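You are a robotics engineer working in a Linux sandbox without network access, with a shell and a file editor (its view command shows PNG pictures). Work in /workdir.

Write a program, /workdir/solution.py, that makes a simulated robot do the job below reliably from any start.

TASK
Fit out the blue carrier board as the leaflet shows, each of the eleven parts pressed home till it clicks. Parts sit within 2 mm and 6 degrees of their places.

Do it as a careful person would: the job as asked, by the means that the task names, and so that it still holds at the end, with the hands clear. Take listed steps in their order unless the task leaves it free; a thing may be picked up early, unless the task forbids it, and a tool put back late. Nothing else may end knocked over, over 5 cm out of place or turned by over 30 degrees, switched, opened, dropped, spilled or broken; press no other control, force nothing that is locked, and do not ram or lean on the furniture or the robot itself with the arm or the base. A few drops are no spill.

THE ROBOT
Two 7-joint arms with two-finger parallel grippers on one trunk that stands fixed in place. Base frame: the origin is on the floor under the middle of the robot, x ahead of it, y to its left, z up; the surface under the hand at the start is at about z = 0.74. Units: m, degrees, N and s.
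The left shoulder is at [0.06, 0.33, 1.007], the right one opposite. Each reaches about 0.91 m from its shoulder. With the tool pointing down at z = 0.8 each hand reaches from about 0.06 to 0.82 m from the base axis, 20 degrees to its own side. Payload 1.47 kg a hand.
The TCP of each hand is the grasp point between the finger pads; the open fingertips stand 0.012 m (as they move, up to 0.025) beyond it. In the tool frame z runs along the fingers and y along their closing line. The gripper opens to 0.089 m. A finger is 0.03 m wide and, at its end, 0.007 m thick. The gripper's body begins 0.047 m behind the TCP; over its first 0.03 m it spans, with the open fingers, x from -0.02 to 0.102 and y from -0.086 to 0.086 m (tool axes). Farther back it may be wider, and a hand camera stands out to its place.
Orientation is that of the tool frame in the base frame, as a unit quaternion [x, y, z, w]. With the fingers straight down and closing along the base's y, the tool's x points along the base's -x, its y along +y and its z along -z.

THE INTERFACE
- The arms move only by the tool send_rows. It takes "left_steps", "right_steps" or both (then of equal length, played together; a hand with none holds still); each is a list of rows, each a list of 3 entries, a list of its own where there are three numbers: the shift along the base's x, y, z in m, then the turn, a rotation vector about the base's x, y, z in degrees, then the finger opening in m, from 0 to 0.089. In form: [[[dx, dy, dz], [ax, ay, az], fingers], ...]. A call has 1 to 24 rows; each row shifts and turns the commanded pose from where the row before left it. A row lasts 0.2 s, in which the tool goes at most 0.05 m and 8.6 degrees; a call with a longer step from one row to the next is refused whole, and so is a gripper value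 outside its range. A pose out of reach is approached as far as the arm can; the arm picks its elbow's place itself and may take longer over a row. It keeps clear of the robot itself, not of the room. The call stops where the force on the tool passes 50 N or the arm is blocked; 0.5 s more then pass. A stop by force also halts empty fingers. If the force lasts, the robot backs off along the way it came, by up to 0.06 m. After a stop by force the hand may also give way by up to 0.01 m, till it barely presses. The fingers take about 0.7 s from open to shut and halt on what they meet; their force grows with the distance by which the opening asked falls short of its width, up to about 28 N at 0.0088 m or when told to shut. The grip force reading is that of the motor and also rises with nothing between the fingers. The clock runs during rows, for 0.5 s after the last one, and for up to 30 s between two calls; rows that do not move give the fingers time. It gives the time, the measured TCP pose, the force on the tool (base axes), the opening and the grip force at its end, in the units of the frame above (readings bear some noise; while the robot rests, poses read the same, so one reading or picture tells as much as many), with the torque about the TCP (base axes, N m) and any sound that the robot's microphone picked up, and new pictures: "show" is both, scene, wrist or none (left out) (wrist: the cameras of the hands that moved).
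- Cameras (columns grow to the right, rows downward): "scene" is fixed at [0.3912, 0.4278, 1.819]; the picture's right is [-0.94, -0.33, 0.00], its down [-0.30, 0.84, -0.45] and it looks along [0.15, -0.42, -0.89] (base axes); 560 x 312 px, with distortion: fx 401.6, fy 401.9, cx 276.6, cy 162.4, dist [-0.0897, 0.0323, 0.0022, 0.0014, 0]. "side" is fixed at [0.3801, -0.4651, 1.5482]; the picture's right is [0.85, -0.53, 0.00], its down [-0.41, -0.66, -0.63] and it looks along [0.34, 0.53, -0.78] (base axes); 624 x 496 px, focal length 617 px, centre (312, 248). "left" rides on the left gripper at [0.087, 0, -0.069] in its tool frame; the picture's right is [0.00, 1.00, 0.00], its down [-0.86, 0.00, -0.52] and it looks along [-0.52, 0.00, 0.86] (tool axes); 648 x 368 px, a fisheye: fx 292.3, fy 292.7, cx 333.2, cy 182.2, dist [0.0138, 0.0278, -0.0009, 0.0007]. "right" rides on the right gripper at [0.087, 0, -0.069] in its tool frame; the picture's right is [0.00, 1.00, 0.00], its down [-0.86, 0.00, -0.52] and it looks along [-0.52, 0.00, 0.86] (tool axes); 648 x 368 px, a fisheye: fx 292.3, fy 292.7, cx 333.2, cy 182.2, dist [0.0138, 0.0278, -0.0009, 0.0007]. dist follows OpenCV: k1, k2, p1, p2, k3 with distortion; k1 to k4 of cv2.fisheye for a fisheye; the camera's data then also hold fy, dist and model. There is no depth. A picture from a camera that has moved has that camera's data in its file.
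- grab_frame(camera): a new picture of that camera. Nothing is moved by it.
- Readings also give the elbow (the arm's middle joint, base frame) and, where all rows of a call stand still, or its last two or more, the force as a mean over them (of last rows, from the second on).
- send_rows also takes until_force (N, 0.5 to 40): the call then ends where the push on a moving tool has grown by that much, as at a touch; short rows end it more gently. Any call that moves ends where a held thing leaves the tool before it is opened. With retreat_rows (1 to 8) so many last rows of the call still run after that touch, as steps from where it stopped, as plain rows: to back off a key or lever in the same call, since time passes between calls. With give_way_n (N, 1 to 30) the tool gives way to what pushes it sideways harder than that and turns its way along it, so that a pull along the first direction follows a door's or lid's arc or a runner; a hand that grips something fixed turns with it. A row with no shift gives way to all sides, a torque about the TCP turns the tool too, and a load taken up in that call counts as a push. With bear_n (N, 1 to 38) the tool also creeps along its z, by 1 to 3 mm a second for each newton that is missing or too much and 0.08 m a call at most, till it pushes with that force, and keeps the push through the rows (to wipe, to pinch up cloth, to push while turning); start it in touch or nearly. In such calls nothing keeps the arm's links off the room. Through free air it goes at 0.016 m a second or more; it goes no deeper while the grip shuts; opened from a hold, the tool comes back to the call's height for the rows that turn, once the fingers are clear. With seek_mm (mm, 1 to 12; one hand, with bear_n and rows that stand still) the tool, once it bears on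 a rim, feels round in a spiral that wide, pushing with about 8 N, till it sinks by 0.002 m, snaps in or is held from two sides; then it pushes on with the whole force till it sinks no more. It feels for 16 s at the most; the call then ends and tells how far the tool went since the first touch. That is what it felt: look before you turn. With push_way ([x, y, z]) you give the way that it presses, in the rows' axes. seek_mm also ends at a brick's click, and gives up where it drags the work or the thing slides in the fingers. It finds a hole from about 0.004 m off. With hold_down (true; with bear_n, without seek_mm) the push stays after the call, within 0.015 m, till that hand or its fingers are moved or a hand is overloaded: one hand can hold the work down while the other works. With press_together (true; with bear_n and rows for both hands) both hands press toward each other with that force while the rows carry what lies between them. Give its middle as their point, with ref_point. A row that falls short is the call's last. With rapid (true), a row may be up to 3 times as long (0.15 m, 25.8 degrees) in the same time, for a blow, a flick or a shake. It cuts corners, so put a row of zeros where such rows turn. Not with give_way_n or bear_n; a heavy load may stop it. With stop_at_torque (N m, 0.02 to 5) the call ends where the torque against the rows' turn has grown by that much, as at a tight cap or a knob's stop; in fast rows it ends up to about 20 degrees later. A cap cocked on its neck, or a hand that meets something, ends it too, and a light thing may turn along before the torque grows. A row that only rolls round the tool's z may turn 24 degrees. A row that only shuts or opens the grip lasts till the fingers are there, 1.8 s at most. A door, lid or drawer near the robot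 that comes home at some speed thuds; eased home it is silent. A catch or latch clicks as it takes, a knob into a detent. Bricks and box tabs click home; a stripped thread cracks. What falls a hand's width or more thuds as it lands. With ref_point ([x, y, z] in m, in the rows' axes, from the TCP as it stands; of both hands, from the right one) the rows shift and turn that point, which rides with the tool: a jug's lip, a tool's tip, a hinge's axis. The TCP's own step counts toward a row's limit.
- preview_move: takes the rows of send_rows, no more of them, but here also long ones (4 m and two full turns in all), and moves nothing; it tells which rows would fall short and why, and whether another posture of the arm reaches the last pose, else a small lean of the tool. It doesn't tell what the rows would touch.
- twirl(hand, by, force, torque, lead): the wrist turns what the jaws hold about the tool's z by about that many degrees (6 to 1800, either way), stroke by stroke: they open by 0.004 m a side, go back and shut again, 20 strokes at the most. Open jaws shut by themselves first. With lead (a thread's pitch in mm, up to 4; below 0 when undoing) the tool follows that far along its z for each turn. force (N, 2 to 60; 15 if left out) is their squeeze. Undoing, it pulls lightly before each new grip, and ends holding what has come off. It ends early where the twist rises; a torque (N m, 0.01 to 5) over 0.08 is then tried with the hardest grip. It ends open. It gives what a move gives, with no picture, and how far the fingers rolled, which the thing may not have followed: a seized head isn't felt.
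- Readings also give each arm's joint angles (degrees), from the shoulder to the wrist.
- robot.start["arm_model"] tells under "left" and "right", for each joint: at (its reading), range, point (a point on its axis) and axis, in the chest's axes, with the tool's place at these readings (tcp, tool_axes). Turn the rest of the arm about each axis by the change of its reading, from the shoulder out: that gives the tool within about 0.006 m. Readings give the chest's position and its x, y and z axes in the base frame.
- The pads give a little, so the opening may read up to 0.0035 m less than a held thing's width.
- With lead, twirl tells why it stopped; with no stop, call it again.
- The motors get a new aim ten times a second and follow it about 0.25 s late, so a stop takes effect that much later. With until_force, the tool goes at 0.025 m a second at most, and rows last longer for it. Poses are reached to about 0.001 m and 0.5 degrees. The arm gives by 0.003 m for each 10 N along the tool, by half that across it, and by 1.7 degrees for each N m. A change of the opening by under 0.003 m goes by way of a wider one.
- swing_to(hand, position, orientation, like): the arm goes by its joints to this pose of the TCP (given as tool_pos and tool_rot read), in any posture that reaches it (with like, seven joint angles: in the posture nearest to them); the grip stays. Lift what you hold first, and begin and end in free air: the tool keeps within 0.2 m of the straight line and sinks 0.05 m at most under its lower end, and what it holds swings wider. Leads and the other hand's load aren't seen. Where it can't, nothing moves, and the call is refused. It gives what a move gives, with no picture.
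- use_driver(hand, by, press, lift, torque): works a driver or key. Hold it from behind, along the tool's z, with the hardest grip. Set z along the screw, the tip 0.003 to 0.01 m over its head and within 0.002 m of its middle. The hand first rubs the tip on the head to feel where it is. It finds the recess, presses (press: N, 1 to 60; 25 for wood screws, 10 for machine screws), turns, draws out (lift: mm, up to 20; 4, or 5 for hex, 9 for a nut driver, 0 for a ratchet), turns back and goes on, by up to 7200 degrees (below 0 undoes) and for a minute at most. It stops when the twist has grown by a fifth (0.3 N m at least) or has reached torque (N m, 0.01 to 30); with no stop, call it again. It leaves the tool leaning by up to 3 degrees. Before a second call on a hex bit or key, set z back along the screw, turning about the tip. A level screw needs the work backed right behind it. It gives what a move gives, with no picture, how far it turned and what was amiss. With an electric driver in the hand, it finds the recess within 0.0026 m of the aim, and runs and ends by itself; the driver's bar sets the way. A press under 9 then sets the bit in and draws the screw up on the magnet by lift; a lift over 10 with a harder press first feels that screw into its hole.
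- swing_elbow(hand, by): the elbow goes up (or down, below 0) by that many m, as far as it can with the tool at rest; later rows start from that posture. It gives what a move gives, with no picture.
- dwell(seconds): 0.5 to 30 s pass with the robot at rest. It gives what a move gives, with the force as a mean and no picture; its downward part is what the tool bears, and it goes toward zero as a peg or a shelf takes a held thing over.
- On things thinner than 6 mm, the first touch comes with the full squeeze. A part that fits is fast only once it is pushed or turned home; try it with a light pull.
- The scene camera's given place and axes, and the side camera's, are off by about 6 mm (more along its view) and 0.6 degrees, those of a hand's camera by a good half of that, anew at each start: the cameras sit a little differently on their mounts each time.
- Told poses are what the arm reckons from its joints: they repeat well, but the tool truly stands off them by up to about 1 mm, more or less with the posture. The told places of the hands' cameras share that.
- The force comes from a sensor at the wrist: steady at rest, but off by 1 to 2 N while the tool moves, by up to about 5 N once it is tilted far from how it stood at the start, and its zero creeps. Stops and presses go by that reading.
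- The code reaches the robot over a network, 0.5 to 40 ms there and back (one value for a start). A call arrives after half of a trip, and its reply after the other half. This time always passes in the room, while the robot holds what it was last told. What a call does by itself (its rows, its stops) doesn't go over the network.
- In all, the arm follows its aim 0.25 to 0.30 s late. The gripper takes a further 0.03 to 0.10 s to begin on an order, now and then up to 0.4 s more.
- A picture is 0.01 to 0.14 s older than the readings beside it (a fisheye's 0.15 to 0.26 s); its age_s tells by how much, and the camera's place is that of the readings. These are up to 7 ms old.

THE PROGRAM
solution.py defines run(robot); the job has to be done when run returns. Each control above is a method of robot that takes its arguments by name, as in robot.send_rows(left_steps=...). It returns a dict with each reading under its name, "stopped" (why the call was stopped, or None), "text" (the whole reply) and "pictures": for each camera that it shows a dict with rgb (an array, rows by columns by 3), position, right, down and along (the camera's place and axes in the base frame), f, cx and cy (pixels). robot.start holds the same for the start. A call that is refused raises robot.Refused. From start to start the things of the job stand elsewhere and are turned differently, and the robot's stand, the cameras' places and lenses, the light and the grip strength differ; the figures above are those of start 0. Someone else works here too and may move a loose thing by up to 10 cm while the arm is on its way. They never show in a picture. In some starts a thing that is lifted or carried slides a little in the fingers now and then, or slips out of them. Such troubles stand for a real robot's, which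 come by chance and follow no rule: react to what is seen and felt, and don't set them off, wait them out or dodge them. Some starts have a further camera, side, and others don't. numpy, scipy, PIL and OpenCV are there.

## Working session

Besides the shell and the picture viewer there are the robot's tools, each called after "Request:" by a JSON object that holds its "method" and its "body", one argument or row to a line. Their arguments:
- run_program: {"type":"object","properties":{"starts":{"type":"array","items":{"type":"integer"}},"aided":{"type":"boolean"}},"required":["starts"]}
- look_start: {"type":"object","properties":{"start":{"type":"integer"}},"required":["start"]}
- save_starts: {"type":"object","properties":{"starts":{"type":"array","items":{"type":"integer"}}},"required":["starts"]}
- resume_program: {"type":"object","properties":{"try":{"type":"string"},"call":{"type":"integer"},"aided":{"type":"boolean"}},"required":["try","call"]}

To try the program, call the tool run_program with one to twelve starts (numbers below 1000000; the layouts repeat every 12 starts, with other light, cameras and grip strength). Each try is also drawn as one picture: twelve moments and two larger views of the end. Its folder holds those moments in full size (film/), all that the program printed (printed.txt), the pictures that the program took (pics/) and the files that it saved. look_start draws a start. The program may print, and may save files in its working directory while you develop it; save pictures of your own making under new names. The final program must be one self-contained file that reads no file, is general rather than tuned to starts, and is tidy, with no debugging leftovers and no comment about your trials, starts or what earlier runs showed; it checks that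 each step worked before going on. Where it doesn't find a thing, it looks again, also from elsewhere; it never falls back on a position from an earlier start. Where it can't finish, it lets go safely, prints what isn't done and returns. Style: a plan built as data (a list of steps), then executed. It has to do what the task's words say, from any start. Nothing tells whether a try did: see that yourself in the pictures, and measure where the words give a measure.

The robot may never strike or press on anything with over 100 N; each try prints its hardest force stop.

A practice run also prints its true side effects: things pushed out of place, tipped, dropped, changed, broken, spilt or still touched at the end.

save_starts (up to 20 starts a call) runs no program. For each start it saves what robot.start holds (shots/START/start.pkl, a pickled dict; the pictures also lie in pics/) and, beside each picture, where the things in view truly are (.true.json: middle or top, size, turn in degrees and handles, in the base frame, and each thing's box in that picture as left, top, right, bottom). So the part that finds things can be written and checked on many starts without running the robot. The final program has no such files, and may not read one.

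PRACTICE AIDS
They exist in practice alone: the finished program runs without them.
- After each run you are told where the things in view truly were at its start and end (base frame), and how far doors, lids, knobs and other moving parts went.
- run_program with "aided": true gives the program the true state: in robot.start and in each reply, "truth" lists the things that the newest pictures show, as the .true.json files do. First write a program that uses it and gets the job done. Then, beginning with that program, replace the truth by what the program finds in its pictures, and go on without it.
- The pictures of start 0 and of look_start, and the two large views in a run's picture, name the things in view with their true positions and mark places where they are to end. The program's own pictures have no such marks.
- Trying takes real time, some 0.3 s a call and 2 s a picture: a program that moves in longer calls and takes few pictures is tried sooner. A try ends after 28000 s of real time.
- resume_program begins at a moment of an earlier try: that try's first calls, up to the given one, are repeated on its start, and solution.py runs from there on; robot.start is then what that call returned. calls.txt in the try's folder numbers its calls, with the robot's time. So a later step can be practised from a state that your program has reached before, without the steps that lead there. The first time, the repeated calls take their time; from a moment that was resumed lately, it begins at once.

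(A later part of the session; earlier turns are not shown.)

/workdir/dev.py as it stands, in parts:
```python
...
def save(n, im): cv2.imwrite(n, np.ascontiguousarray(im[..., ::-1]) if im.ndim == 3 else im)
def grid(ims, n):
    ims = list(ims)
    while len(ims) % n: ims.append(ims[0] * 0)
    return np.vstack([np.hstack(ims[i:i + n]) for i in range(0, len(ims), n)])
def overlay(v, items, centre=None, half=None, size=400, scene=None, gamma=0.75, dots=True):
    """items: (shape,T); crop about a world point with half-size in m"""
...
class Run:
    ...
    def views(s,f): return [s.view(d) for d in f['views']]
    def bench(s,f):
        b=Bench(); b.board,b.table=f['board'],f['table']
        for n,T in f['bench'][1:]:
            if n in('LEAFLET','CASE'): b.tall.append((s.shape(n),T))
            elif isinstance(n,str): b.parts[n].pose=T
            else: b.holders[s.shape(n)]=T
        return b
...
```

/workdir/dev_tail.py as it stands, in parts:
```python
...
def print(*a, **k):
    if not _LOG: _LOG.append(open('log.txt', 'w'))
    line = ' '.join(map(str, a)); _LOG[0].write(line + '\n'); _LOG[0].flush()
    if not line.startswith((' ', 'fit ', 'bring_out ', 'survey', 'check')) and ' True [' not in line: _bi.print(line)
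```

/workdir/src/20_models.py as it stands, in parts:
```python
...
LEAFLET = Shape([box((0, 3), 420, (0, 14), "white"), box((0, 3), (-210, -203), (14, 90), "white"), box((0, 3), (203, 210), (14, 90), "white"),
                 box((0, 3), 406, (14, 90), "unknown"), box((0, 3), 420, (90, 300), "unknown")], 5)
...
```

Request:
{"method": "run_program", "body": {
  "starts": [200,201,202,203,204,205,206,207,208,209,210,211],
  "aided": false
}}

```text
start 200: the program ran to its end; ended at 717 s after 564 calls; force stops 0; side effects: none; picture: runs/022_start200/film.png
truly, at the start (base frame, m): red node module middle [0.717, 0.103, 0.77], turned -90.0 degrees; yellow node module middle [0.622, 0.145, 0.77], turned -90.0 degrees; green node module middle [0.717, 0.145, 0.77], turned -90.0 degrees; orange node module middle [0.622, 0.103, 0.77], turned -90.0 degrees; clock card middle [0.637, -0.192, 0.765], turned -98.0 degrees; purple radio stick middle [0.631, -0.233, 0.767], turned -98.0 degrees; power module middle [0.416, 0.126, 0.746], turned -17.0 degrees; grey relay middle [0.437, 0.025, 0.748], turned 132.0 degrees; red fuse middle [0.411, -0.141, 0.743], turned 59.0 degrees; blue fuse middle [0.387, -0.084, 0.743], turned -14.0 degrees; copper chip cooler middle [0.383, 0.049, 0.749], turned -21.0 degrees; yellow patch lead middle [0.53, 0.233, 0.743]; card holder middle [0.594, -0.207, 0.747], turned -98.0 degrees; red patch lead middle [0.529, 0.317, 0.743]; yellow deck middle [0.527, -0.33, 0.757], turned -93.0 degrees; yellow patch plug middle [0.621, 0.211, 0.746], turned -90.0 degrees
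truly, at the end (base frame, m): red node module middle [0.657, 0.02, 0.786], turned -90.0 degrees; yellow node module middle [0.657, -0.02, 0.786], turned -90.0 degrees; green node module middle [0.657, -0.06, 0.787], turned -90.0 degrees; orange node module middle [0.657, -0.1, 0.786], turned -90.0 degrees; clock card middle [0.54, -0.06, 0.78], turned -90.0 degrees; purple radio stick middle [0.54, -0.1, 0.783], turned -90.0 degrees; power module middle [0.503, 0.02, 0.782], turned -90.0 degrees; grey relay middle [0.495, -0.02, 0.78], turned -90.0 degrees; red fuse middle [0.495, -0.06, 0.776], turned -90.0 degrees; blue fuse middle [0.495, -0.1, 0.775], turned -90.0 degrees; copper chip cooler middle [0.537, -0.014, 0.771], turned -90.0 degrees; green deck middle [0.527, -0.482, 0.757], turned -92.0 degrees; green patch lead middle [0.529, 0.488, 0.743]; blue patch lead middle [0.529, 0.402, 0.743]; yellow deck middle [0.527, -0.33, 0.757], turned -93.0 degrees; red patch lead middle [0.529, 0.317, 0.743]

start 201: the program ran to its end; ended at 736 s after 570 calls; force stops 0; side effects: none; picture: runs/022_start201/film.png
truly, at the start (base frame, m): red node module middle [0.702, 0.103, 0.77], turned -89.0 degrees; yellow node module middle [0.607, 0.144, 0.77], turned -89.0 degrees; green node module middle [0.702, 0.145, 0.77], turned -89.0 degrees; orange node module middle [0.607, 0.102, 0.77], turned -89.0 degrees; clock card middle [0.648, -0.19, 0.765], turned -92.0 degrees; purple radio stick middle [0.647, -0.231, 0.767], turned -92.0 degrees; power module middle [0.403, -0.066, 0.746], turned 8.0 degrees; grey relay middle [0.402, -0.005, 0.748], turned -42.0 degrees; red fuse middle [0.734, -0.137, 0.743], turned -110.0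 degrees; blue fuse middle [0.731, -0.199, 0.743], turned 97.0 degrees; copper chip cooler middle [0.492, -0.187, 0.749], turned -35.0 degrees; green patch lead middle [0.529, 0.488, 0.743]; yellow deck middle [0.527, -0.33, 0.757], turned -93.0 degrees; card holder middle [0.607, -0.209, 0.747], turned -92.0 degrees; blue patch lead middle [0.529, 0.402, 0.743]; green patch plug middle [0.621, 0.509, 0.746], turned -90.0 degrees
truly, at the end (base frame, m): red node module middle [0.657, 0.02, 0.786], turned -90.0 degrees; yellow node module middle [0.657, -0.02, 0.786], turned -90.0 degrees; green node module middle [0.657, -0.06, 0.786], turned -90.0 degrees; orange node module middle [0.657, -0.1, 0.786], turned -90.0 degrees; clock card middle [0.54, -0.06, 0.781], turned -90.0 degrees; purple radio stick middle [0.54, -0.1, 0.783], turned -90.0 degrees; power module middle [0.503, 0.02, 0.782], turned -90.0 degrees; grey relay middle [0.495, -0.02, 0.78], turned -90.0 degrees; red fuse middle [0.495, -0.06, 0.776], turned -90.0 degrees; blue fuse middle [0.495, -0.1, 0.775], turned 90.0 degrees; copper chip cooler middle [0.537, -0.014, 0.771], turned -90.0 degrees; green deck middle [0.527, -0.482, 0.757], turned -92.0 degrees; blue patch lead middle [0.529, 0.402, 0.743]; yellow deck middle [0.527, -0.33, 0.757], turned -93.0 degrees; red patch lead middle [0.529, 0.317, 0.743]; stack base middle [0.537, -0.66, 0.75], turned -90.0 degrees

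start 202: the program ran to its end; ended at 868 s after 651 calls; force stops 0; side effects: none; picture: runs/022_start202/film.png
truly, at the start (base frame, m): red node module middle [0.709, 0.095, 0.77], turned -91.0 degrees; yellow node module middle [0.614, 0.138, 0.77], turned -91.0 degrees; green node module middle [0.709, 0.137, 0.77], turned -91.0 degrees; orange node module middle [0.614, 0.096, 0.77], turned -91.0 degrees; clock card middle [0.667, -0.178, 0.765], turned -85.0 degrees; purple radio stick middle [0.671, -0.22, 0.767], turned -85.0 degrees; power module middle [0.424, 0.066, 0.746], turned 19.0 degrees; grey relay middle [0.402, -0.073, 0.748], turned -56.0 degrees; red fuse middle [0.549, -0.232, 0.743], turned -129.0 degrees; blue fuse middle [0.744, -0.236, 0.743], turned 38.0 degrees; copper chip cooler middle [0.46, -0.226, 0.749], turned -4.0 degrees; yellow patch lead middle [0.53, 0.233, 0.743]; red patch lead middle [0.529, 0.317, 0.743]; module holder middle [0.617, 0.117, 0.747], turned -91.0 degrees; yellow patch plug middle [0.621, 0.211, 0.746], turned -90.0 degrees; yellow patch plug middle [0.621, 0.254, 0.746], turned -90.0 degrees
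truly, at the end (base frame, m): red node module middle [0.657, 0.02, 0.786], turned -90.0 degrees; yellow node module middle [0.657, -0.02, 0.787], turned -90.0 degrees; green node module middle [0.657, -0.06, 0.786], turned -90.0 degrees; orange node module middle [0.657, -0.1, 0.786], turned -90.0 degrees; clock card middle [0.54, -0.06, 0.78], turned -90.0 degrees; purple radio stick middle [0.54, -0.1, 0.784], turned -90.0 degrees; power module middle [0.503, 0.02, 0.782], turned -90.0 degrees; grey relay middle [0.495, -0.02, 0.78], turned -90.0 degrees; red fuse middle [0.495, -0.06, 0.776], turned 90.0 degrees; blue fuse middle [0.495, -0.1, 0.776], turned -90.0 degrees; copper chip cooler middle [0.537, -0.014, 0.771], turned -90.0 degrees; green deck middle [0.527, -0.482, 0.757], turned -92.0 degrees; green patch lead middle [0.529, 0.488, 0.743]; blue patch lead middle [0.529, 0.402, 0.743]; yellow deck middle [0.527, -0.33, 0.757], turned -93.0 degrees; red patch lead middle [0.529, 0.317, 0.743]
REFUSED swing_to it found no way there; nothing moved
the fingers did not close on the blue fuse

start 203: the program ran to its end; ended at 933 s after 703 calls; force stops 0; side effects: none; picture: runs/022_start203/film.png
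truly, at the start (base frame, m): red node module middle [0.717, 0.103, 0.77], turned -90.0 degrees; yellow node module middle [0.622, 0.145, 0.77], turned -90.0 degrees; green node module middle [0.717, 0.145, 0.77], turned -90.0 degrees; orange node module middle [0.622, 0.103, 0.77], turned -90.0 degrees; clock card middle [0.714, -0.184, 0.765], turned -90.0 degrees; purple radio stick middle [0.714, -0.226, 0.767], turned -90.0 degrees; power module middle [0.666, 0.195, 0.75], turned -75.0 degrees; grey relay middle [0.419, 0.064, 0.748], turned 150.0 degrees; red fuse middle [0.414, -0.005, 0.743], turned 10.0 degrees; blue fuse middle [0.767, -0.067, 0.743], turned 122.0 degrees; copper chip cooler middle [0.428, -0.093, 0.749], turned 178.0 degrees; yellow patch lead middle [0.53, 0.233, 0.743]; red patch lead middle [0.529, 0.317, 0.743]; yellow deck middle [0.527, -0.33, 0.757], turned -93.0 degrees; yellow patch plug middle [0.621, 0.212, 0.746], turned -89.0 degrees; yellow patch plug middle [0.621, 0.254, 0.746], turned -90.0 degrees
truly, at the end (base frame, m): red node module middle [0.657, 0.02, 0.787], turned -90.0 degrees; yellow node module middle [0.657, -0.02, 0.786], turned -90.0 degrees; green node module middle [0.657, -0.06, 0.786], turned -90.0 degrees; orange node module middle [0.657, -0.1, 0.786], turned -90.0 degrees; clock card middle [0.54, -0.06, 0.781], turned -90.0 degrees; purple radio stick middle [0.54, -0.1, 0.783], turned -90.0 degrees; power module middle [0.503, 0.02, 0.781], turned -90.0 degrees; grey relay middle [0.495, -0.02, 0.78], turned -90.0 degrees; red fuse middle [0.495, -0.06, 0.776], turned 90.0 degrees; blue fuse middle [0.495, -0.1, 0.776], turned -90.0 degrees; copper chip cooler middle [0.537, -0.014, 0.771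], turned -90.0 degrees; green deck middle [0.527, -0.482, 0.757], turned -92.0 degrees; green patch lead middle [0.529, 0.488, 0.743]; blue patch lead middle [0.529, 0.402, 0.743]; yellow deck middle [0.527, -0.33, 0.757], turned -93.0 degrees; red patch lead middle [0.529, 0.317, 0.743]
the fingers did not close on the cooler
the power module slipped in the fingers
the blue fuse slipped in the fingers
REFUSED swing_to it found no way there; nothing moved

start 204: the program ran to its end; ended at 1826 s after 889 calls; force stops 0; side effects: none; picture: runs/022_start204/film.png
truly, at the start (base frame, m): red node module middle [0.761, 0.15, 0.77], turned -89.0 degrees; yellow node module middle [0.665, 0.191, 0.77], turned -89.0 degrees; green node module middle [0.76, 0.192, 0.77], turned -89.0 degrees; orange node module middle [0.666, 0.149, 0.77], turned -89.0 degrees; clock card middle [0.717, -0.14, 0.765], turned -93.0 degrees; purple radio stick middle [0.715, -0.182, 0.767], turned -93.0 degrees; power module middle [0.793, -0.039, 0.746], turned 66.0 degrees; grey relay middle [0.691, 0.225, 0.748], turned 64.0 degrees; red fuse middle [0.482, -0.148, 0.743], turned -141.0 degrees; blue fuse middle [0.48, 0.028, 0.743], turned -51.0 degrees; copper chip cooler middle [0.454, 0.099, 0.749], turned -173.0 degrees; yellow deck middle [0.577, -0.28, 0.757], turned -93.0 degrees; yellow patch lead middle [0.58, 0.283, 0.743]; card holder middle [0.676, -0.159, 0.747], turned -93.0 degrees; red patch lead middle [0.579, 0.367, 0.743]; module holder middle [0.668, 0.17, 0.747], turned -89.0 degrees
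truly, at the end (base frame, m): red node module middle [0.707, 0.07, 0.786], turned -90.0 degrees; yellow node module middle [0.707, 0.03, 0.786], turned -90.0 degrees; green node module middle [0.76, 0.193, 0.77], turned -89.0 degrees; orange node module middle [0.666, 0.15, 0.77], turned -89.0 degrees; clock card middle [0.717, -0.14, 0.765], turned -93.0 degrees; purple radio stick middle [0.715, -0.182, 0.767], turned -93.0 degrees; power module middle [0.793, -0.039, 0.746], turned 66.0 degrees; grey relay middle [0.691, 0.225, 0.748], turned 64.0 degrees; red fuse middle [0.482, -0.148, 0.743], turned -141.0 degrees; blue fuse middle [0.48, 0.028, 0.743], turned -51.0 degrees; copper chip cooler middle [0.454, 0.099, 0.749], turned -173.0 degrees; green deck middle [0.577, -0.432, 0.757], turned -92.0 degrees; blue patch lead middle [0.579, 0.452, 0.743]; green patch lead middle [0.579, 0.538, 0.743]; red patch lead middle [0.579, 0.367, 0.743]; stack base middle [0.587, -0.61, 0.75], turned -90.0 degrees
green module: 0.00 False None
power module: 0.21 False [ 0.8624 -0.1387  0.739 ]
power module: 0.00 False [ 0.8624 -0.1387  0.739 ]
power module: 0.11 False [ 0.8675 -0.1392  0.7383]
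power module: 0.00 False [ 0.8675 -0.1392  0.7383]
green module: 0.11 False [ 0.5555 -0.3472  0.7702]
green module: 0.11 False [ 0.6017 -0.4356  0.7741]
green module: 0.13 False [ 0.5818 -0.3484  0.77  ]
green module: 0.11 False [ 0.6036 -0.4043  0.7698]
the green module is not to be seen
green module: 0.12 False [ 0.6221 -0.4468  0.7463]
green module: 0.11 False [ 0.5762 -0.3536  0.769 ]
green module: 0.11 False [ 0.6024 -0.4281  0.7766]
green module: 0.11 False [ 0.5435 -0.3432  0.755 ]
the fingers did not close on the green module
green module: 0.11 False [ 0.5968 -0.4521  0.7793]
green module: 0.15 False [ 0.597  -0.4423  0.7795]
green module: 0.12 False [ 0.6196 -0.4337  0.747 ]
green module: 0.11 False [ 0.5965 -0.4332  0.782 ]
green module: 0.10 False [ 0.6037 -0.4344  0.7801]
the green module is not to be seen
green module: 0.10 False [ 0.6256 -0.4321  0.7438]
green module: 0.10 False [ 0.5646 -0.3499  0.7684]
green module: 0.13 False [ 0.6201 -0.4261  0.7453]
green module: 0.12 False [ 0.5811 -0.3441  0.7732]
green module: 0.12 False [ 0.5968 -0.4329  0.7774]
the green module is not to be seen
Not finished: the green module could not be fitted. Still to fit: green module, orange module, cooler, radio, clock, relay, power module, blue fuse, red fuse

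start 205: the program ran to its end; ended at 705 s after 533 calls; force stops 0; side effects: none; picture: runs/022_start205/film.png
truly, at the start (base frame, m): red node module middle [0.78, 0.092, 0.77], turned -92.0 degrees; yellow node module middle [0.687, 0.138, 0.77], turned -92.0 degrees; green node module middle [0.781, 0.134, 0.77], turned -92.0 degrees; orange node module middle [0.685, 0.096, 0.77], turned -92.0 degrees; clock card middle [0.714, -0.185, 0.765], turned -92.0 degrees; purple radio stick middle [0.713, -0.227, 0.767], turned -92.0 degrees; power module middle [0.498, -0.09, 0.746], turned 5.0 degrees; grey relay middle [0.475, -0.001, 0.748], turned 140.0 degrees; red fuse middle [0.454, -0.221, 0.743], turned -2.0 degrees; blue fuse middle [0.548, -0.188, 0.743], turned -123.0 degrees; copper chip cooler middle [0.438, -0.117, 0.749], turned -58.0 degrees; yellow deck middle [0.577, -0.33, 0.757], turned -93.0 degrees; green patch lead middle [0.579, 0.488, 0.743]; green deck middle [0.577, -0.482, 0.757], turned -92.0 degrees; card holder middle [0.673, -0.205, 0.747], turned -92.0 degrees; green patch plug middle [0.671, 0.509, 0.746], turned -90.0 degrees
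truly, at the end (base frame, m): red node module middle [0.707, 0.02, 0.787], turned -90.0 degrees; yellow node module middle [0.707, -0.02, 0.786], turned -90.0 degrees; green node module middle [0.707, -0.06, 0.786], turned -90.0 degrees; orange node module middle [0.707, -0.1, 0.787], turned -90.0 degrees; clock card middle [0.59, -0.06, 0.781], turned -90.0 degrees; purple radio stick middle [0.59, -0.1, 0.783], turned -90.0 degrees; power module middle [0.553, 0.02, 0.782], turned -90.0 degrees; grey relay middle [0.544, -0.02, 0.78], turned -90.0 degrees; red fuse middle [0.545, -0.06, 0.775], turned -90.0 degrees; blue fuse middle [0.545, -0.1, 0.775], turned 90.0 degrees; copper chip cooler middle [0.587, -0.014, 0.771], turned -90.0 degrees; green deck middle [0.577, -0.482, 0.757], turned -92.0 degrees; green patch lead middle [0.579, 0.488, 0.743]; blue patch lead middle [0.579, 0.402, 0.743]; yellow deck middle [0.577, -0.33, 0.757], turned -93.0 degrees; red patch lead middle [0.579, 0.317, 0.743]
REFUSED swing_to it found no way there; nothing moved

start 206: the program ran to its end; ended at 747 s after 558 calls; force stops 0; side effects: none; picture: runs/022_start206/film.png
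truly, at the start (base frame, m): red node module middle [0.729, 0.15, 0.77], turned -91.0 degrees; yellow node module middle [0.634, 0.193, 0.77], turned -91.0 degrees; green node module middle [0.729, 0.192, 0.77], turned -91.0 degrees; orange node module middle [0.634, 0.151, 0.77], turned -91.0 degrees; clock card middle [0.654, -0.133, 0.765], turned -92.0 degrees; purple radio stick middle [0.653, -0.175, 0.767], turned -92.0 degrees; power module middle [0.435, 0.096, 0.746], turned 41.0 degrees; grey relay middle [0.405, -0.046, 0.748], turned -118.0 degrees; red fuse middle [0.501, -0.165, 0.743], turned 87.0 degrees; blue fuse middle [0.523, 0.115, 0.745], turned -90.0 degrees; copper chip cooler middle [0.743, -0.05, 0.749], turned 156.0 degrees; yellow deck middle [0.527, -0.28, 0.757], turned -93.0 degrees; card holder middle [0.613, -0.153, 0.747], turned -92.0 degrees; blue deck middle [0.667, -0.28, 0.757], turned -87.0 degrees; green deck middle [0.527, -0.432, 0.757], turned -92.0 degrees; yellow patch lead middle [0.53, 0.283, 0.743]
truly, at the end (base frame, m): red node module middle [0.657, 0.07, 0.786], turned -90.0 degrees; yellow node module middle [0.657, 0.03, 0.786], turned -90.0 degrees; green node module middle [0.657, -0.01, 0.786], turned -90.0 degrees; orange node module middle [0.657, -0.05, 0.787], turned -90.0 degrees; clock card middle [0.54, -0.01, 0.78], turned -90.0 degrees; purple radio stick middle [0.54, -0.05, 0.783], turned -90.0 degrees; power module middle [0.503, 0.07, 0.782], turned -90.0 degrees; grey relay middle [0.495, 0.03, 0.78], turned -90.0 degrees; red fuse middle [0.496, -0.01, 0.776], turned -90.0 degrees; blue fuse middle [0.494, -0.05, 0.776], turned 90.0 degrees; copper chip cooler middle [0.537, 0.036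, 0.771], turned 90.0 degrees; green deck middle [0.527, -0.432, 0.757], turned -92.0 degrees; blue patch lead middle [0.529, 0.452, 0.743]; green patch lead middle [0.529, 0.538, 0.743]; red patch lead middle [0.529, 0.367, 0.743]; stack base middle [0.537, -0.61, 0.75], turned -90.0 degrees

start 207: the program ran to its end; ended at 776 s after 597 calls; force stops 0; side effects: none; picture: runs/022_start207/film.png
truly, at the start (base frame, m): red node module middle [0.707, 0.166, 0.77], turned -88.0 degrees; yellow node module middle [0.611, 0.205, 0.77], turned -88.0 degrees; green node module middle [0.706, 0.208, 0.77], turned -88.0 degrees; orange node module middle [0.612, 0.163, 0.77], turned -88.0 degrees; clock card middle [0.65, -0.132, 0.765], turned -85.0 degrees; purple radio stick middle [0.654, -0.174, 0.767], turned -85.0 degrees; power module middle [0.749, 0.036, 0.746], turned 53.0 degrees; grey relay middle [0.4, 0.124, 0.748], turned -107.0 degrees; red fuse middle [0.414, -0.109, 0.743], turned -88.0 degrees; blue fuse middle [0.446, 0.119, 0.743], turned 159.0 degrees; copper chip cooler middle [0.374, 0.05, 0.749], turned -164.0 degrees; yellow patch lead middle [0.53, 0.283, 0.743]; module holder middle [0.614, 0.184, 0.747], turned -88.0 degrees; yellow patch plug middle [0.621, 0.261, 0.746], turned -90.0 degrees; red patch lead middle [0.529, 0.367, 0.743]; yellow patch plug middle [0.621, 0.304, 0.746], turned -90.0 degrees
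truly, at the end (base frame, m): red node module middle [0.657, 0.07, 0.787], turned -90.0 degrees; yellow node module middle [0.657, 0.03, 0.786], turned -90.0 degrees; green node module middle [0.657, -0.01, 0.786], turned -90.0 degrees; orange node module middle [0.657, -0.05, 0.786], turned -90.0 degrees; clock card middle [0.54, -0.01, 0.78], turned -90.0 degrees; purple radio stick middle [0.54, -0.05, 0.783], turned -90.0 degrees; power module middle [0.502, 0.07, 0.782], turned -90.0 degrees; grey relay middle [0.495, 0.03, 0.78], turned -90.0 degrees; red fuse middle [0.495, -0.01, 0.776], turned -90.0 degrees; blue fuse middle [0.494, -0.05, 0.775], turned 90.0 degrees; copper chip cooler middle [0.537, 0.036, 0.771], turned -90.0 degrees; green deck middle [0.527, -0.432, 0.757], turned -92.0 degrees; blue patch lead middle [0.529, 0.452, 0.743]; green patch lead middle [0.53, 0.538, 0.743]; red patch lead middle [0.529, 0.367, 0.743]; stack base middle [0.537, -0.61, 0.75], turned -90.0 degrees
the fingers did not close on the power module

start 208: the program ran to its end; ended at 960 s after 702 calls; force stops 0; side effects: none; picture: runs/022_start208/film.png
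truly, at the start (base frame, m): red node module middle [0.72, 0.197, 0.77], turned -92.0 degrees; yellow node module middle [0.627, 0.243, 0.77], turned -92.0 degrees; green node module middle [0.722, 0.239, 0.77], turned -92.0 degrees; orange node module middle [0.625, 0.201, 0.77], turned -92.0 degrees; clock card middle [0.677, -0.08, 0.765], turned -86.0 degrees; purple radio stick middle [0.68, -0.122, 0.767], turned -86.0 degrees; power module middle [0.402, 0.117, 0.746], turned -176.0 degrees; grey relay middle [0.727, 0.047, 0.748], turned 163.0 degrees; red fuse middle [0.716, 0.004, 0.743], turned -27.0 degrees; blue fuse middle [0.455, 0.031, 0.743], turned -4.0 degrees; copper chip cooler middle [0.392, -0.016, 0.749], turned 109.0 degrees; yellow deck middle [0.527, -0.23, 0.757], turned -93.0 degrees; yellow patch lead middle [0.53, 0.333, 0.743]; card holder middle [0.639, -0.103, 0.747], turned -86.0 degrees; module holder middle [0.629, 0.222, 0.747], turned -92.0 degrees; yellow patch plug middle [0.621, 0.311, 0.746], turned -90.0 degrees
truly, at the end (base frame, m): red node module middle [0.657, 0.12, 0.786], turned -90.0 degrees; yellow node module middle [0.657, 0.08, 0.787], turned -90.0 degrees; green node module middle [0.657, 0.04, 0.786], turned -90.0 degrees; orange node module middle [0.657, 0.0, 0.786], turned -90.0 degrees; clock card middle [0.54, 0.04, 0.78], turned -90.0 degrees; purple radio stick middle [0.54, 0.0, 0.783], turned -90.0 degrees; power module middle [0.503, 0.12, 0.782], turned -90.0 degrees; grey relay middle [0.495, 0.08, 0.78], turned -90.0 degrees; red fuse middle [0.495, 0.04, 0.776], turned 90.0 degrees; blue fuse middle [0.495, 0.0, 0.776], turned 90.0 degrees; copper chip cooler middle [0.537, 0.086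, 0.771], turned 90.0 degrees; blue patch lead middle [0.529, 0.502, 0.743]; red patch lead middle [0.529, 0.417, 0.743]; green deck middle [0.527, -0.382, 0.757], turned -92.0 degrees; stack base middle [0.537, -0.56, 0.75], turned -90.0 degrees; green patch lead middle [0.53, 0.588, 0.743]
the fingers did not get down to the relay
relay: 0.00 False [0.7356 0.044  0.7469]
REFUSED swing_to it found no way there; nothing moved

start 209: the program ran to its end; ended at 3551 s after 2064 calls; force stops 0; side effects: tw deck0 was pushed out of place; picture: runs/022_start209/film.png
truly, at the start (base frame, m): red node module middle [0.717, 0.053, 0.77], turned -90.0 degrees; yellow node module middle [0.622, 0.095, 0.77], turned -90.0 degrees; green node module middle [0.717, 0.095, 0.77], turned -90.0 degrees; orange node module middle [0.622, 0.053, 0.77], turned -90.0 degrees; clock card middle [0.669, -0.233, 0.765], turned -87.0 degrees; purple radio stick middle [0.671, -0.274, 0.767], turned -87.0 degrees; power module middle [0.585, 0.022, 0.752], turned -90.0 degrees; grey relay middle [0.35, -0.014, 0.748], turned 105.0 degrees; red fuse middle [0.396, -0.253, 0.743], turned 23.0 degrees; blue fuse middle [0.738, -0.078, 0.743], turned 151.0 degrees; copper chip cooler middle [0.433, -0.057, 0.749], turned -113.0 degrees; yellow patch lead middle [0.53, 0.183, 0.743]; red patch lead middle [0.529, 0.267, 0.743]; yellow patch plug middle [0.621, 0.161, 0.746], turned -90.0 degrees; yellow patch plug middle [0.621, 0.204, 0.746], turned -90.0 degrees; module holder middle [0.624, 0.074, 0.747], turned -90.0 degrees
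truly, at the end (base frame, m): red node module middle [0.657, -0.03, 0.787], turned -90.0 degrees; yellow node module middle [0.657, -0.07, 0.787], turned -90.0 degrees; green node module middle [0.657, -0.11, 0.787], turned -90.0 degrees; orange node module middle [0.657, -0.15, 0.786], turned -90.0 degrees; clock card middle [0.54, -0.11, 0.78], turned -90.0 degrees; purple radio stick middle [0.54, -0.15, 0.783], turned -90.0 degrees; power module middle [0.503, -0.03, 0.782], turned -90.0 degrees; grey relay middle [0.496, -0.07, 0.78], turned -90.0 degrees; red fuse middle [0.396, -0.253, 0.743], turned 23.0 degrees; blue fuse middle [0.657, -0.078, 0.743], turned 151.0 degrees; copper chip cooler middle [0.537, -0.064, 0.771], turned -90.0 degrees; green patch lead middle [0.529, 0.438, 0.743]; green deck middle [0.527, -0.532, 0.757], turned -92.0 degrees; yellow deck middle [0.527, -0.38, 0.757], turned -93.0 degrees; blue patch lead middle [0.529, 0.352, 0.743]; red patch lead middle [0.53, 0.267, 0.743]
the fingers did not close on the blue fuse
blue fuse: 0.00 False [ 0.7418 -0.0792  0.7422]
blue fuse: 0.23 False [ 0.6536 -0.3716  0.7451]
the fingers did not close on the blue fuse
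blue fuse: 0.22 False [ 0.7142 -0.3569  0.7649]
the blue fuse is not where it was
blue fuse: 0.20 False [ 0.7121 -0.3585  0.7504]
the blue fuse is not where it was
blue fuse: 0.20 False [ 0.7049 -0.354   0.7428]
blue fuse: 0.23 False [ 0.6545 -0.3713  0.7452]
the fingers did not get down to the blue fuse
blue fuse: 0.16 False [ 0.7175 -0.3939  0.7459]
the fingers did not get down to the blue fuse
blue fuse: 0.20 False [ 0.7163 -0.3715  0.7768]
the blue fuse slipped in the fingers
blue fuse: 0.19 False [0.5006 0.1789 0.7462]
the fingers did not get down to the blue fuse
blue fuse: 0.19 False [0.4219 0.1173 0.7581]
the fingers did not get down to the blue fuse
blue fuse: 0.18 False [0.4075 0.0422 0.7567]
the power module slipped in the fingers
the fingers did not get down to the blue fuse
blue fuse: 0.15 False [0.5732 0.1521 0.7741]
the fingers did not get down to the blue fuse
blue fuse: 0.14 False [0.5555 0.1608 0.7511]
the fingers did not get down to the blue fuse
the fingers did not get down to the blue fuse
blue fuse: 0.16 False [0.6219 0.3823 0.746 ]
the fingers did not get down to the blue fuse
blue fuse: 0.19 False [0.6229 0.3667 0.745 ]
the blue fuse is not where it was
blue fuse: 0.19 False [0.6225 0.3389 0.7444]
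the fingers did not get down to the blue fuse
blue fuse: 0.16 False [0.5237 0.1989 0.7616]
the blue fuse is not where it was
blue fuse: 0.14 False [0.4964 0.1156 0.7543]
the blue fuse is not where it was
blue fuse: 0.17 False [0.5744 0.1555 0.7743]
the blue fuse is not where it was
blue fuse: 0.16 False [0.5749 0.1557 0.7736]
the blue fuse is not where it was
blue fuse: 0.18 False [0.619  0.3242 0.7441]
the blue fuse is not where it was
Not finished: the blue fuse could not be fitted. Still to fit: blue fuse, red fuse

start 210: the program ran to its end; ended at 735 s after 561 calls; force stops 0; side effects: none; picture: runs/022_start210/film.png
truly, at the start (base frame, m): red node module middle [0.717, 0.11, 0.77], turned -91.0 degrees; yellow node module middle [0.623, 0.154, 0.77], turned -91.0 degrees; green node module middle [0.718, 0.152, 0.77], turned -91.0 degrees; orange node module middle [0.622, 0.112, 0.77], turned -91.0 degrees; clock card middle [0.722, -0.172, 0.765], turned -81.0 degrees; purple radio stick middle [0.729, -0.213, 0.767], turned -81.0 degrees; power module middle [0.418, 0.047, 0.746], turned -97.0 degrees; grey relay middle [0.73, 0.035, 0.748], turned 35.0 degrees; red fuse middle [0.38, -0.212, 0.743], turned 98.0 degrees; blue fuse middle [0.385, -0.257, 0.743], turned 135.0 degrees; copper chip cooler middle [0.746, -0.025, 0.749], turned 18.0 degrees; yellow deck middle [0.527, -0.33, 0.757], turned -93.0 degrees; blue deck middle [0.667, -0.33, 0.757], turned -87.0 degrees; card holder middle [0.686, -0.199, 0.747], turned -81.0 degrees; green deck middle [0.527, -0.482, 0.757], turned -92.0 degrees; red deck middle [0.667, -0.482, 0.757], turned -88.0 degrees
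truly, at the end (base frame, m): red node module middle [0.657, 0.02, 0.787], turned -90.0 degrees; yellow node module middle [0.657, -0.02, 0.787], turned -90.0 degrees; green node module middle [0.657, -0.06, 0.786], turned -90.0 degrees; orange node module middle [0.657, -0.1, 0.787], turned -90.0 degrees; clock card middle [0.54, -0.06, 0.781], turned -90.0 degrees; purple radio stick middle [0.54, -0.1, 0.784], turned -90.0 degrees; power module middle [0.503, 0.02, 0.782], turned -90.0 degrees; grey relay middle [0.495, -0.02, 0.78], turned -90.0 degrees; red fuse middle [0.495, -0.06, 0.775], turned -90.0 degrees; blue fuse middle [0.495, -0.1, 0.776], turned -90.0 degrees; copper chip cooler middle [0.537, -0.014, 0.771], turned 90.0 degrees; green deck middle [0.527, -0.482, 0.757], turned -92.0 degrees; blue patch lead middle [0.529, 0.402, 0.743]; yellow deck middle [0.527, -0.33, 0.757], turned -93.0 degrees; red patch lead middle [0.529, 0.317, 0.743]; stack base middle [0.537, -0.66, 0.75], turned -90.0 degrees

start 211: the program ran to its end; ended at 1034 s after 692 calls; force stops 0; side effects: none; picture: runs/022_start211/film.png
truly, at the start (base frame, m): red node module middle [0.694, 0.162, 0.77], turned -84.0 degrees; yellow node module middle [0.595, 0.195, 0.77], turned -84.0 degrees; green node module middle [0.689, 0.204, 0.77], turned -84.0 degrees; orange node module middle [0.599, 0.153, 0.77], turned -84.0 degrees; clock card middle [0.626, -0.143, 0.765], turned -91.0 degrees; purple radio stick middle [0.625, -0.184, 0.767], turned -91.0 degrees; power module middle [0.738, 0.055, 0.746], turned 155.0 degrees; grey relay middle [0.435, 0.082, 0.748], turned -6.0 degrees; red fuse middle [0.46, -0.026, 0.743],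 turned 53.0 degrees; blue fuse middle [0.749, -0.079, 0.743], turned 60.0 degrees; copper chip cooler middle [0.428, -0.19, 0.749], turned 7.0 degrees; yellow patch lead middle [0.53, 0.283, 0.743]; module holder middle [0.599, 0.174, 0.747], turned -84.0 degrees; yellow patch plug middle [0.621, 0.261, 0.746], turned -90.0 degrees; red patch lead middle [0.529, 0.367, 0.743]; yellow patch plug middle [0.621, 0.304, 0.746], turned -90.0 degrees
truly, at the end (base frame, m): red node module middle [0.657, 0.07, 0.787], turned -90.0 degrees; yellow node module middle [0.657, 0.03, 0.787], turned -90.0 degrees; green node module middle [0.657, -0.01, 0.787], turned -90.0 degrees; orange node module middle [0.657, -0.05, 0.787], turned -90.0 degrees; clock card middle [0.54, -0.01, 0.78], turned -90.0 degrees; purple radio stick middle [0.54, -0.05, 0.784], turned -90.0 degrees; power module middle [0.503, 0.07, 0.782], turned -90.0 degrees; grey relay middle [0.495, 0.03, 0.779], turned -90.0 degrees; red fuse middle [0.495, -0.01, 0.776], turned -90.0 degrees; blue fuse middle [0.495, -0.05, 0.775], turned -90.0 degrees; copper chip cooler middle [0.537, 0.036, 0.771], turned 90.0 degrees; green deck middle [0.527, -0.432, 0.757], turned -92.0 degrees; blue patch lead middle [0.529, 0.452, 0.743]; green patch lead middle [0.529, 0.538, 0.743]; red patch lead middle [0.529, 0.367, 0.743]; stack base middle [0.537, -0.61, 0.75], turned -90.0 degrees
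REFUSED swing_to it found no way there; nothing moved
the fingers did not get down to the red fuse
```

```bash
cd /workdir; head -40 runs/022_start204/log.txt | cut -c1-160; echo; grep -n "blue fuse" runs/022_start209/log.txt | head -12; grep -n -A12 "^fit blue fuse" runs/022_start209/log.txt | cut -c1-170; grep -A8 "^bring_out blue" runs/022_start209/log.txt | cut -c1-170; ls runs/022_start209 runs/022_start209/film
```

```text
survey
  [call 0 t 0 real 0]
red module: 0.53 True [0.7597 0.1504 0.7533]
yellow module: 0.39 True [0.6641 0.191  0.7533]
green module: 0.00 False None
orange module: 0.50 True [0.6649 0.1488 0.7533]
clock: 0.34 True [ 0.7164 -0.1401  0.7533]
radio: 0.32 True [ 0.7151 -0.1819  0.7533]
power module: 0.21 False [ 0.8624 -0.1387  0.739 ]
cooler: 0.81 True [0.4539 0.0989 0.7393]
relay: 0.44 True [0.6859 0.2176 0.7471]
blue fuse: 0.63 True [0.477  0.0311 0.7423]
red fuse: 0.48 True [ 0.4847 -0.1454  0.7423]
bring_out cooler
  [call 51 t 63 real 751]
bring_out relay
  [call 51 t 63 real 752]
bring_out power module
  [call 51 t 63 real 780]
power module: 0.00 False [ 0.8624 -0.1387  0.739 ]
red module: 0.41 True [0.7597 0.1503 0.7533]
yellow module: 0.29 True [0.664  0.1905 0.7533]
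orange module: 0.52 True [0.6646 0.1488 0.7533]
clock: 0.31 True [ 0.7162 -0.14    0.7533]
radio: 0.30 True [ 0.7143 -0.1818  0.7533]
power module: 0.11 False [ 0.8675 -0.1392  0.7383]
power module: 0.00 False [ 0.8675 -0.1392  0.7383]
red module: 0.57 True [0.7596 0.1502 0.7533]
yellow module: 0.37 True [0.6642 0.191  0.7533]
orange module: 0.46 True [0.6648 0.1491 0.7533]
clock: 0.25 True [ 0.7167 -0.1403  0.7533]
radio: 0.41 True [ 0.7148 -0.1817  0.7533]
power module: 0.20 True [ 0.8697 -0.1381  0.7383]
bring_out blue fuse
  [call 147 t 250 real 1186]
bring_out red fuse
  [call 147 t 250 real 1186]
fit red module
  [call 147 t 250 real 1186]
  seen from above: 0.64 0.88 0.64 0.88 [ 0.2 -0.4 -0.  -0.3 -0.3 -0.2]

12:blue fuse: 0.57 True [ 0.7423 -0.0789  0.7422]
24:bring_out blue fuse
29:the fingers did not close on the blue fuse
30:blue fuse: 0.00 False [ 0.7418 -0.0792  0.7422]
37:blue fuse: 0.23 False [ 0.6536 -0.3716  0.7451]
38:blue fuse: 0.21 True [ 0.7133 -0.3794  0.7499]
42:the fingers did not close on the blue fuse
43:blue fuse: 0.22 False [ 0.7142 -0.3569  0.7649]
50:blue fuse: 0.25 True [ 0.6547 -0.3706  0.7469]
52:the blue fuse is not where it was
53:blue fuse: 0.20 False [ 0.7121 -0.3585  0.7504]
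60:blue fuse: 0.25 True [ 0.6529 -0.3717  0.7451]
261:fit blue fuse
262-  [call 1237 t 2074 real 3904]
263-  seen from above: 0.57 0.23 0.66 0.23 [   1.7   -1.8    0.1   43.2   91.6 -148.1]
264-  right grip put_down 0.5 play 7 [-4.5 -7.9 14.3 -0.2  0.1 -0.1]
265-the fingers did not get down to the blue fuse
266-blue fuse: 0.15 False [0.5732 0.1521 0.7741]
267-blue fuse: 0.31 True [0.5194 0.1709 0.7457]
268-  seen from above: 0.64 0.22 0.64 0.22 [ 0.3  0.9  0.1  1.8 -0.8  0.3]
269-  right grip put_down 0.8 play 4 [-1.5 -5.4  9.3  0.   0.  -0.2]
270-the fingers did not get down to the blue fuse
271-blue fuse: 0.14 False [0.5555 0.1608 0.7511]
272-blue fuse: 0.29 True [0.5    0.1955 0.7454]
273-  seen from above: 0.44 0.29 0.58 0.32 [ 1.7 -1.3 -0.2 -2.9  1.2  1.2]
bring_out blue fuse
  [call 100 t 152 real 706]
  seen from above: 0.67 0.80 0.69 0.80 [ -0.7  -0.2  -0.1 157.  -86.7  -4.5]
  right grip put_down 1.5 play 7 [-0.6 -0.5 -0.1 -0.  -0.1 -0.3]
  width 19.2 0.0 [-0.1 -0.3  0.1]
the fingers did not close on the blue fuse
blue fuse: 0.00 False [ 0.7418 -0.0792  0.7422]
red module: 0.47 True [0.7171 0.0543 0.7532]
yellow module: 0.33 True [0.6219 0.0958 0.7532]
runs/022_start209:
calls.pkl
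calls.txt
film
film.png
fits.pkl
log.txt
pics
printed.txt
solution.py
states.pkl

runs/022_start209/film:
00_0s.png
01_48s.png
02_122s.png
03_244s.png
04_432s.png
05_769s.png
06_1095s.png
07_1368s.png
08_1693s.png
09_2363s.png
10_2906s.png
11_3551s.png
```

View /workdir/runs/022_start209/film.png

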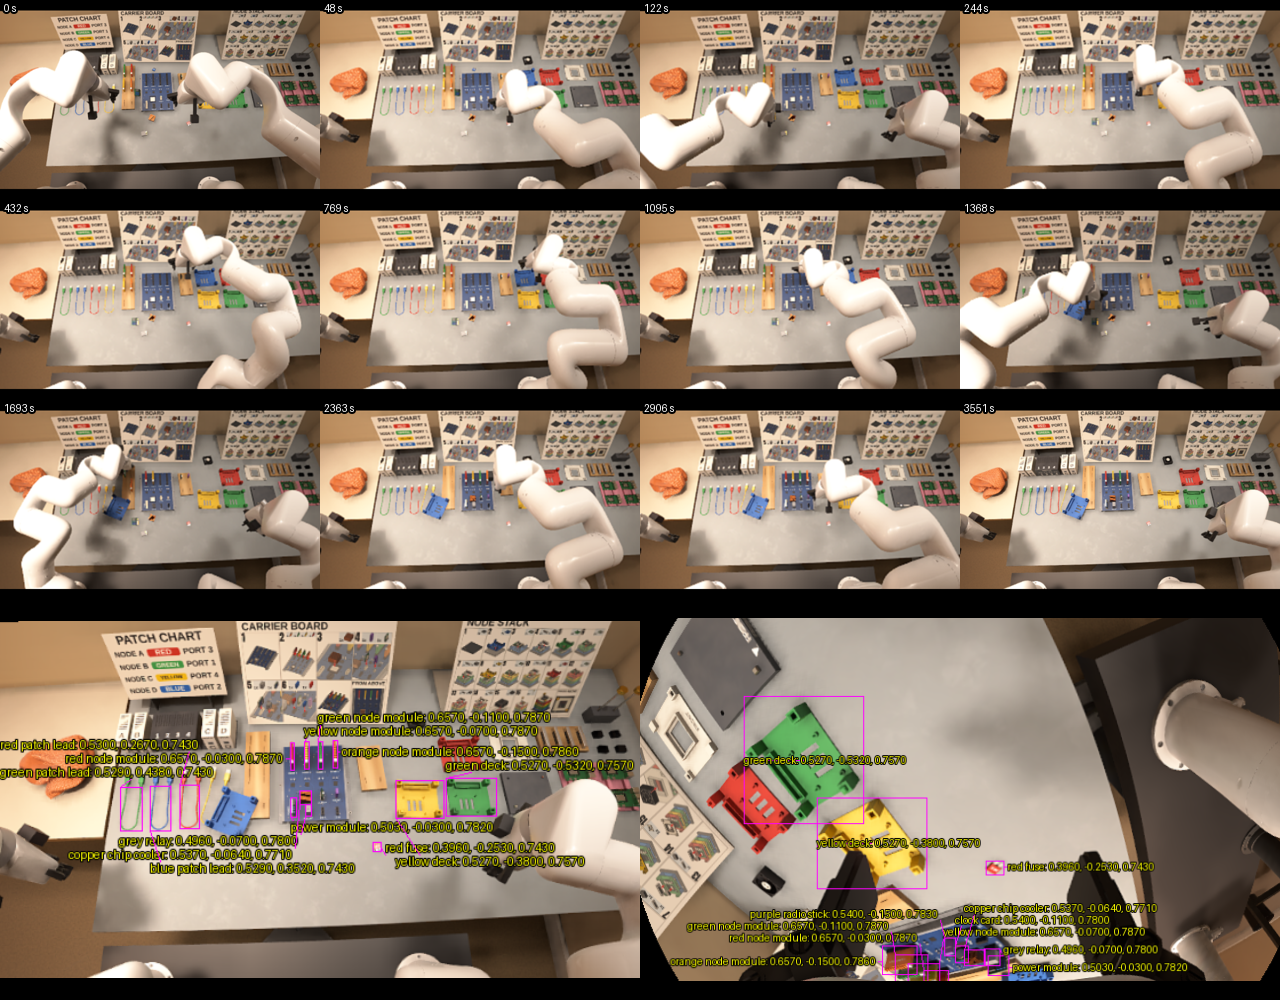

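```bash
cd /workdir && python3 - <<'EOF'
exec(open('/workdir/dev.py').read())
R=Run('022_start204'); f=R.F[0]; b=R.bench(f); vs=R.views(f)
print('board',b.board[:3,3]); 
for s,T in b.tall: print('LEAFLET' if s is LEAFLET else 'CASE',T[:3,3],np.degrees(np.arctan2(T[1,0],T[0,0])))
for s,T in b.holders.items(): print('holder',T[:3,3])
for v in vs: print(v.n,v.side,v.eye)
ims=[overlay(v,b.tall+list(b.holders.items()),size=520,gamma=1.0) for v in vs]
save('v/a.png',grid(ims,3))
for d in sorted(glob.glob('runs/02[02]_*')+glob.glob('runs/019*')):
    R=Run(d.split('/')[1]); f=R.F[0]; b=R.bench(f)
    print(d[5:],b.board[:2,3].round(3),len(f['views']),[('L' if s is LEAFLET else 'C',(T[:2,3]-b.board[:2,3]).round(3).tolist(),round(np.degrees(np.arctan2(T[1,0],T[0,0])))) for s,T in b.tall])
EOF
```

```text
board [0.6364 0.0102 0.7593]
LEAFLET [0.8544 0.0071 0.744 ] 0.2935544188584904
CASE [0.7466 0.2128 0.7393] 93.46387050379144
CASE [0.7778 0.0163 0.7394] 90.23413387328421
holder [0.6671 0.17   0.739 ]
holder [ 0.6755 -0.1593  0.7391]
6 left [0.3616 0.0981 0.9453]
9 left [0.5008 0.0186 0.9451]
12 left [0.4181 0.1381 0.9453]
17 left [0.6159 0.0411 0.9448]
22 left [0.7727 0.0691 0.9444]
27 left [0.5655 0.1959 0.9456]
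33 right [ 0.3563 -0.1001  0.9471]
36 right [ 0.4133 -0.1198  0.9472]
41 right [ 0.6172 -0.0157  0.947 ]
46 right [ 0.7794 -0.0483  0.9487]
51 right [ 0.5669 -0.1824  0.9476]
019_start100 [0.587 0.06 ] 13 [('L', [0.206, -0.016], 0), ('C', [0.172, 0.249], 0), ('C', [0.169, 0.294], 1)]
019_start102 [ 0.587 -0.04 ] 13 [('L', [0.207, -0.013], -1), ('C', [0.172, 0.249], 0), ('C', [0.169, 0.294], 0)]
019_start97 [ 0.637 -0.04 ] 12 [('L', [0.217, -0.043], 0), ('C', [0.172, 0.249], 1)]
019_start99 [0.587 0.01 ] 13 [('L', [0.208, 0.0], 0), ('C', [0.172, 0.249], 0), ('C', [0.169, 0.294], 1)]
020_start101 [ 0.587 -0.09 ] 13 [('L', [0.201, -0.013], -2), ('C', [0.172, 0.25], 0), ('C', [0.169, 0.295], 0)]
020_start103 [0.587 0.01 ] 13 [('L', [0.217, -0.015], 1), ('C', [0.172, 0.249], 0), ('C', [0.169, 0.293], 0)]
020_start104 [ 0.587 -0.04 ] 13 [('L', [0.192, -0.027], 1), ('C', [0.172, 0.249], 0), ('C', [0.169, 0.294], 0)]
020_start105 [ 0.588 -0.04 ] 13 [('L', [0.207, -0.0], 0), ('C', [0.172, 0.249], 1), ('C', [0.144, 0.271], 90)]
020_start106 [ 0.588 -0.04 ] 13 [('L', [0.2, -0.031], -2), ('C', [0.172, 0.249], 0), ('C', [0.169, 0.294], 0)]
020_start107 [ 0.587 -0.04 ] 13 [('L', [0.216, -0.012], 1), ('C', [0.172, 0.249], 0), ('C', [0.169, 0.294], 0)]
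020_start108 [0.637 0.01 ] 11 [('L', [0.218, -0.003], 0), ('C', [0.172, 0.248], 1)]
020_start110 [0.587 0.01 ] 13 [('L', [0.208, 0.0], 0), ('C', [0.172, 0.249], 0), ('C', [0.168, 0.293], 1)]
022_start200 [ 0.588 -0.04 ] 13 [('L', [0.192, -0.019], 1), ('C', [0.173, 0.252], -4), ('C', [0.168, 0.294], 0)]
022_start201 [ 0.587 -0.039] 13 [('L', [0.207, 0.0], 0), ('C', [0.172, 0.249], 0), ('C', [0.168, 0.294], 0)]
022_start202 [ 0.587 -0.039] 13 [('L', [0.2, -0.03], -2), ('C', [0.172, 0.249], 0), ('C', [0.169, 0.294], 0)]
022_start203 [ 0.587 -0.04 ] 13 [('L', [0.216, -0.012], 1), ('C', [0.172, 0.249], 0), ('C', [0.168, 0.294], 1)]
022_start204 [0.636 0.01 ] 11 [('L', [0.218, -0.003], 0), ('C', [0.11, 0.203], 93), ('C', [0.141, 0.006], 90)]
022_start205 [ 0.637 -0.04 ] 12 [('L', [0.217, -0.043], 0), ('C', [0.172, 0.249], 0)]
022_start206 [0.587 0.01 ] 13 [('L', [0.207, -0.0], 0), ('C', [0.172, 0.249], 0)]
022_start207 [0.587 0.009] 13 [('L', [0.207, -0.0], 0), ('C', [0.172, 0.249], 0), ('C', [0.143, 0.27], 90)]
022_start208 [0.587 0.06 ] 13 [('L', [0.206, -0.016], 0), ('C', [0.172, 0.249], 0), ('C', [0.169, 0.293], 1)]
022_start209 [ 0.587 -0.089] 13 [('L', [0.201, -0.014], -2), ('C', [0.172, 0.249], 0)]
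022_start210 [ 0.586 -0.04 ] 13 [('L', [0.208, -0.021], -1), ('C', [0.172, 0.249], 0), ('C', [0.169, 0.294], 0)]
022_start211 [0.587 0.01 ] 13 [('L', [0.217, -0.016], 1), ('C', [0.172, 0.249], 0), ('C', [0.169, 0.293], 1)]
```

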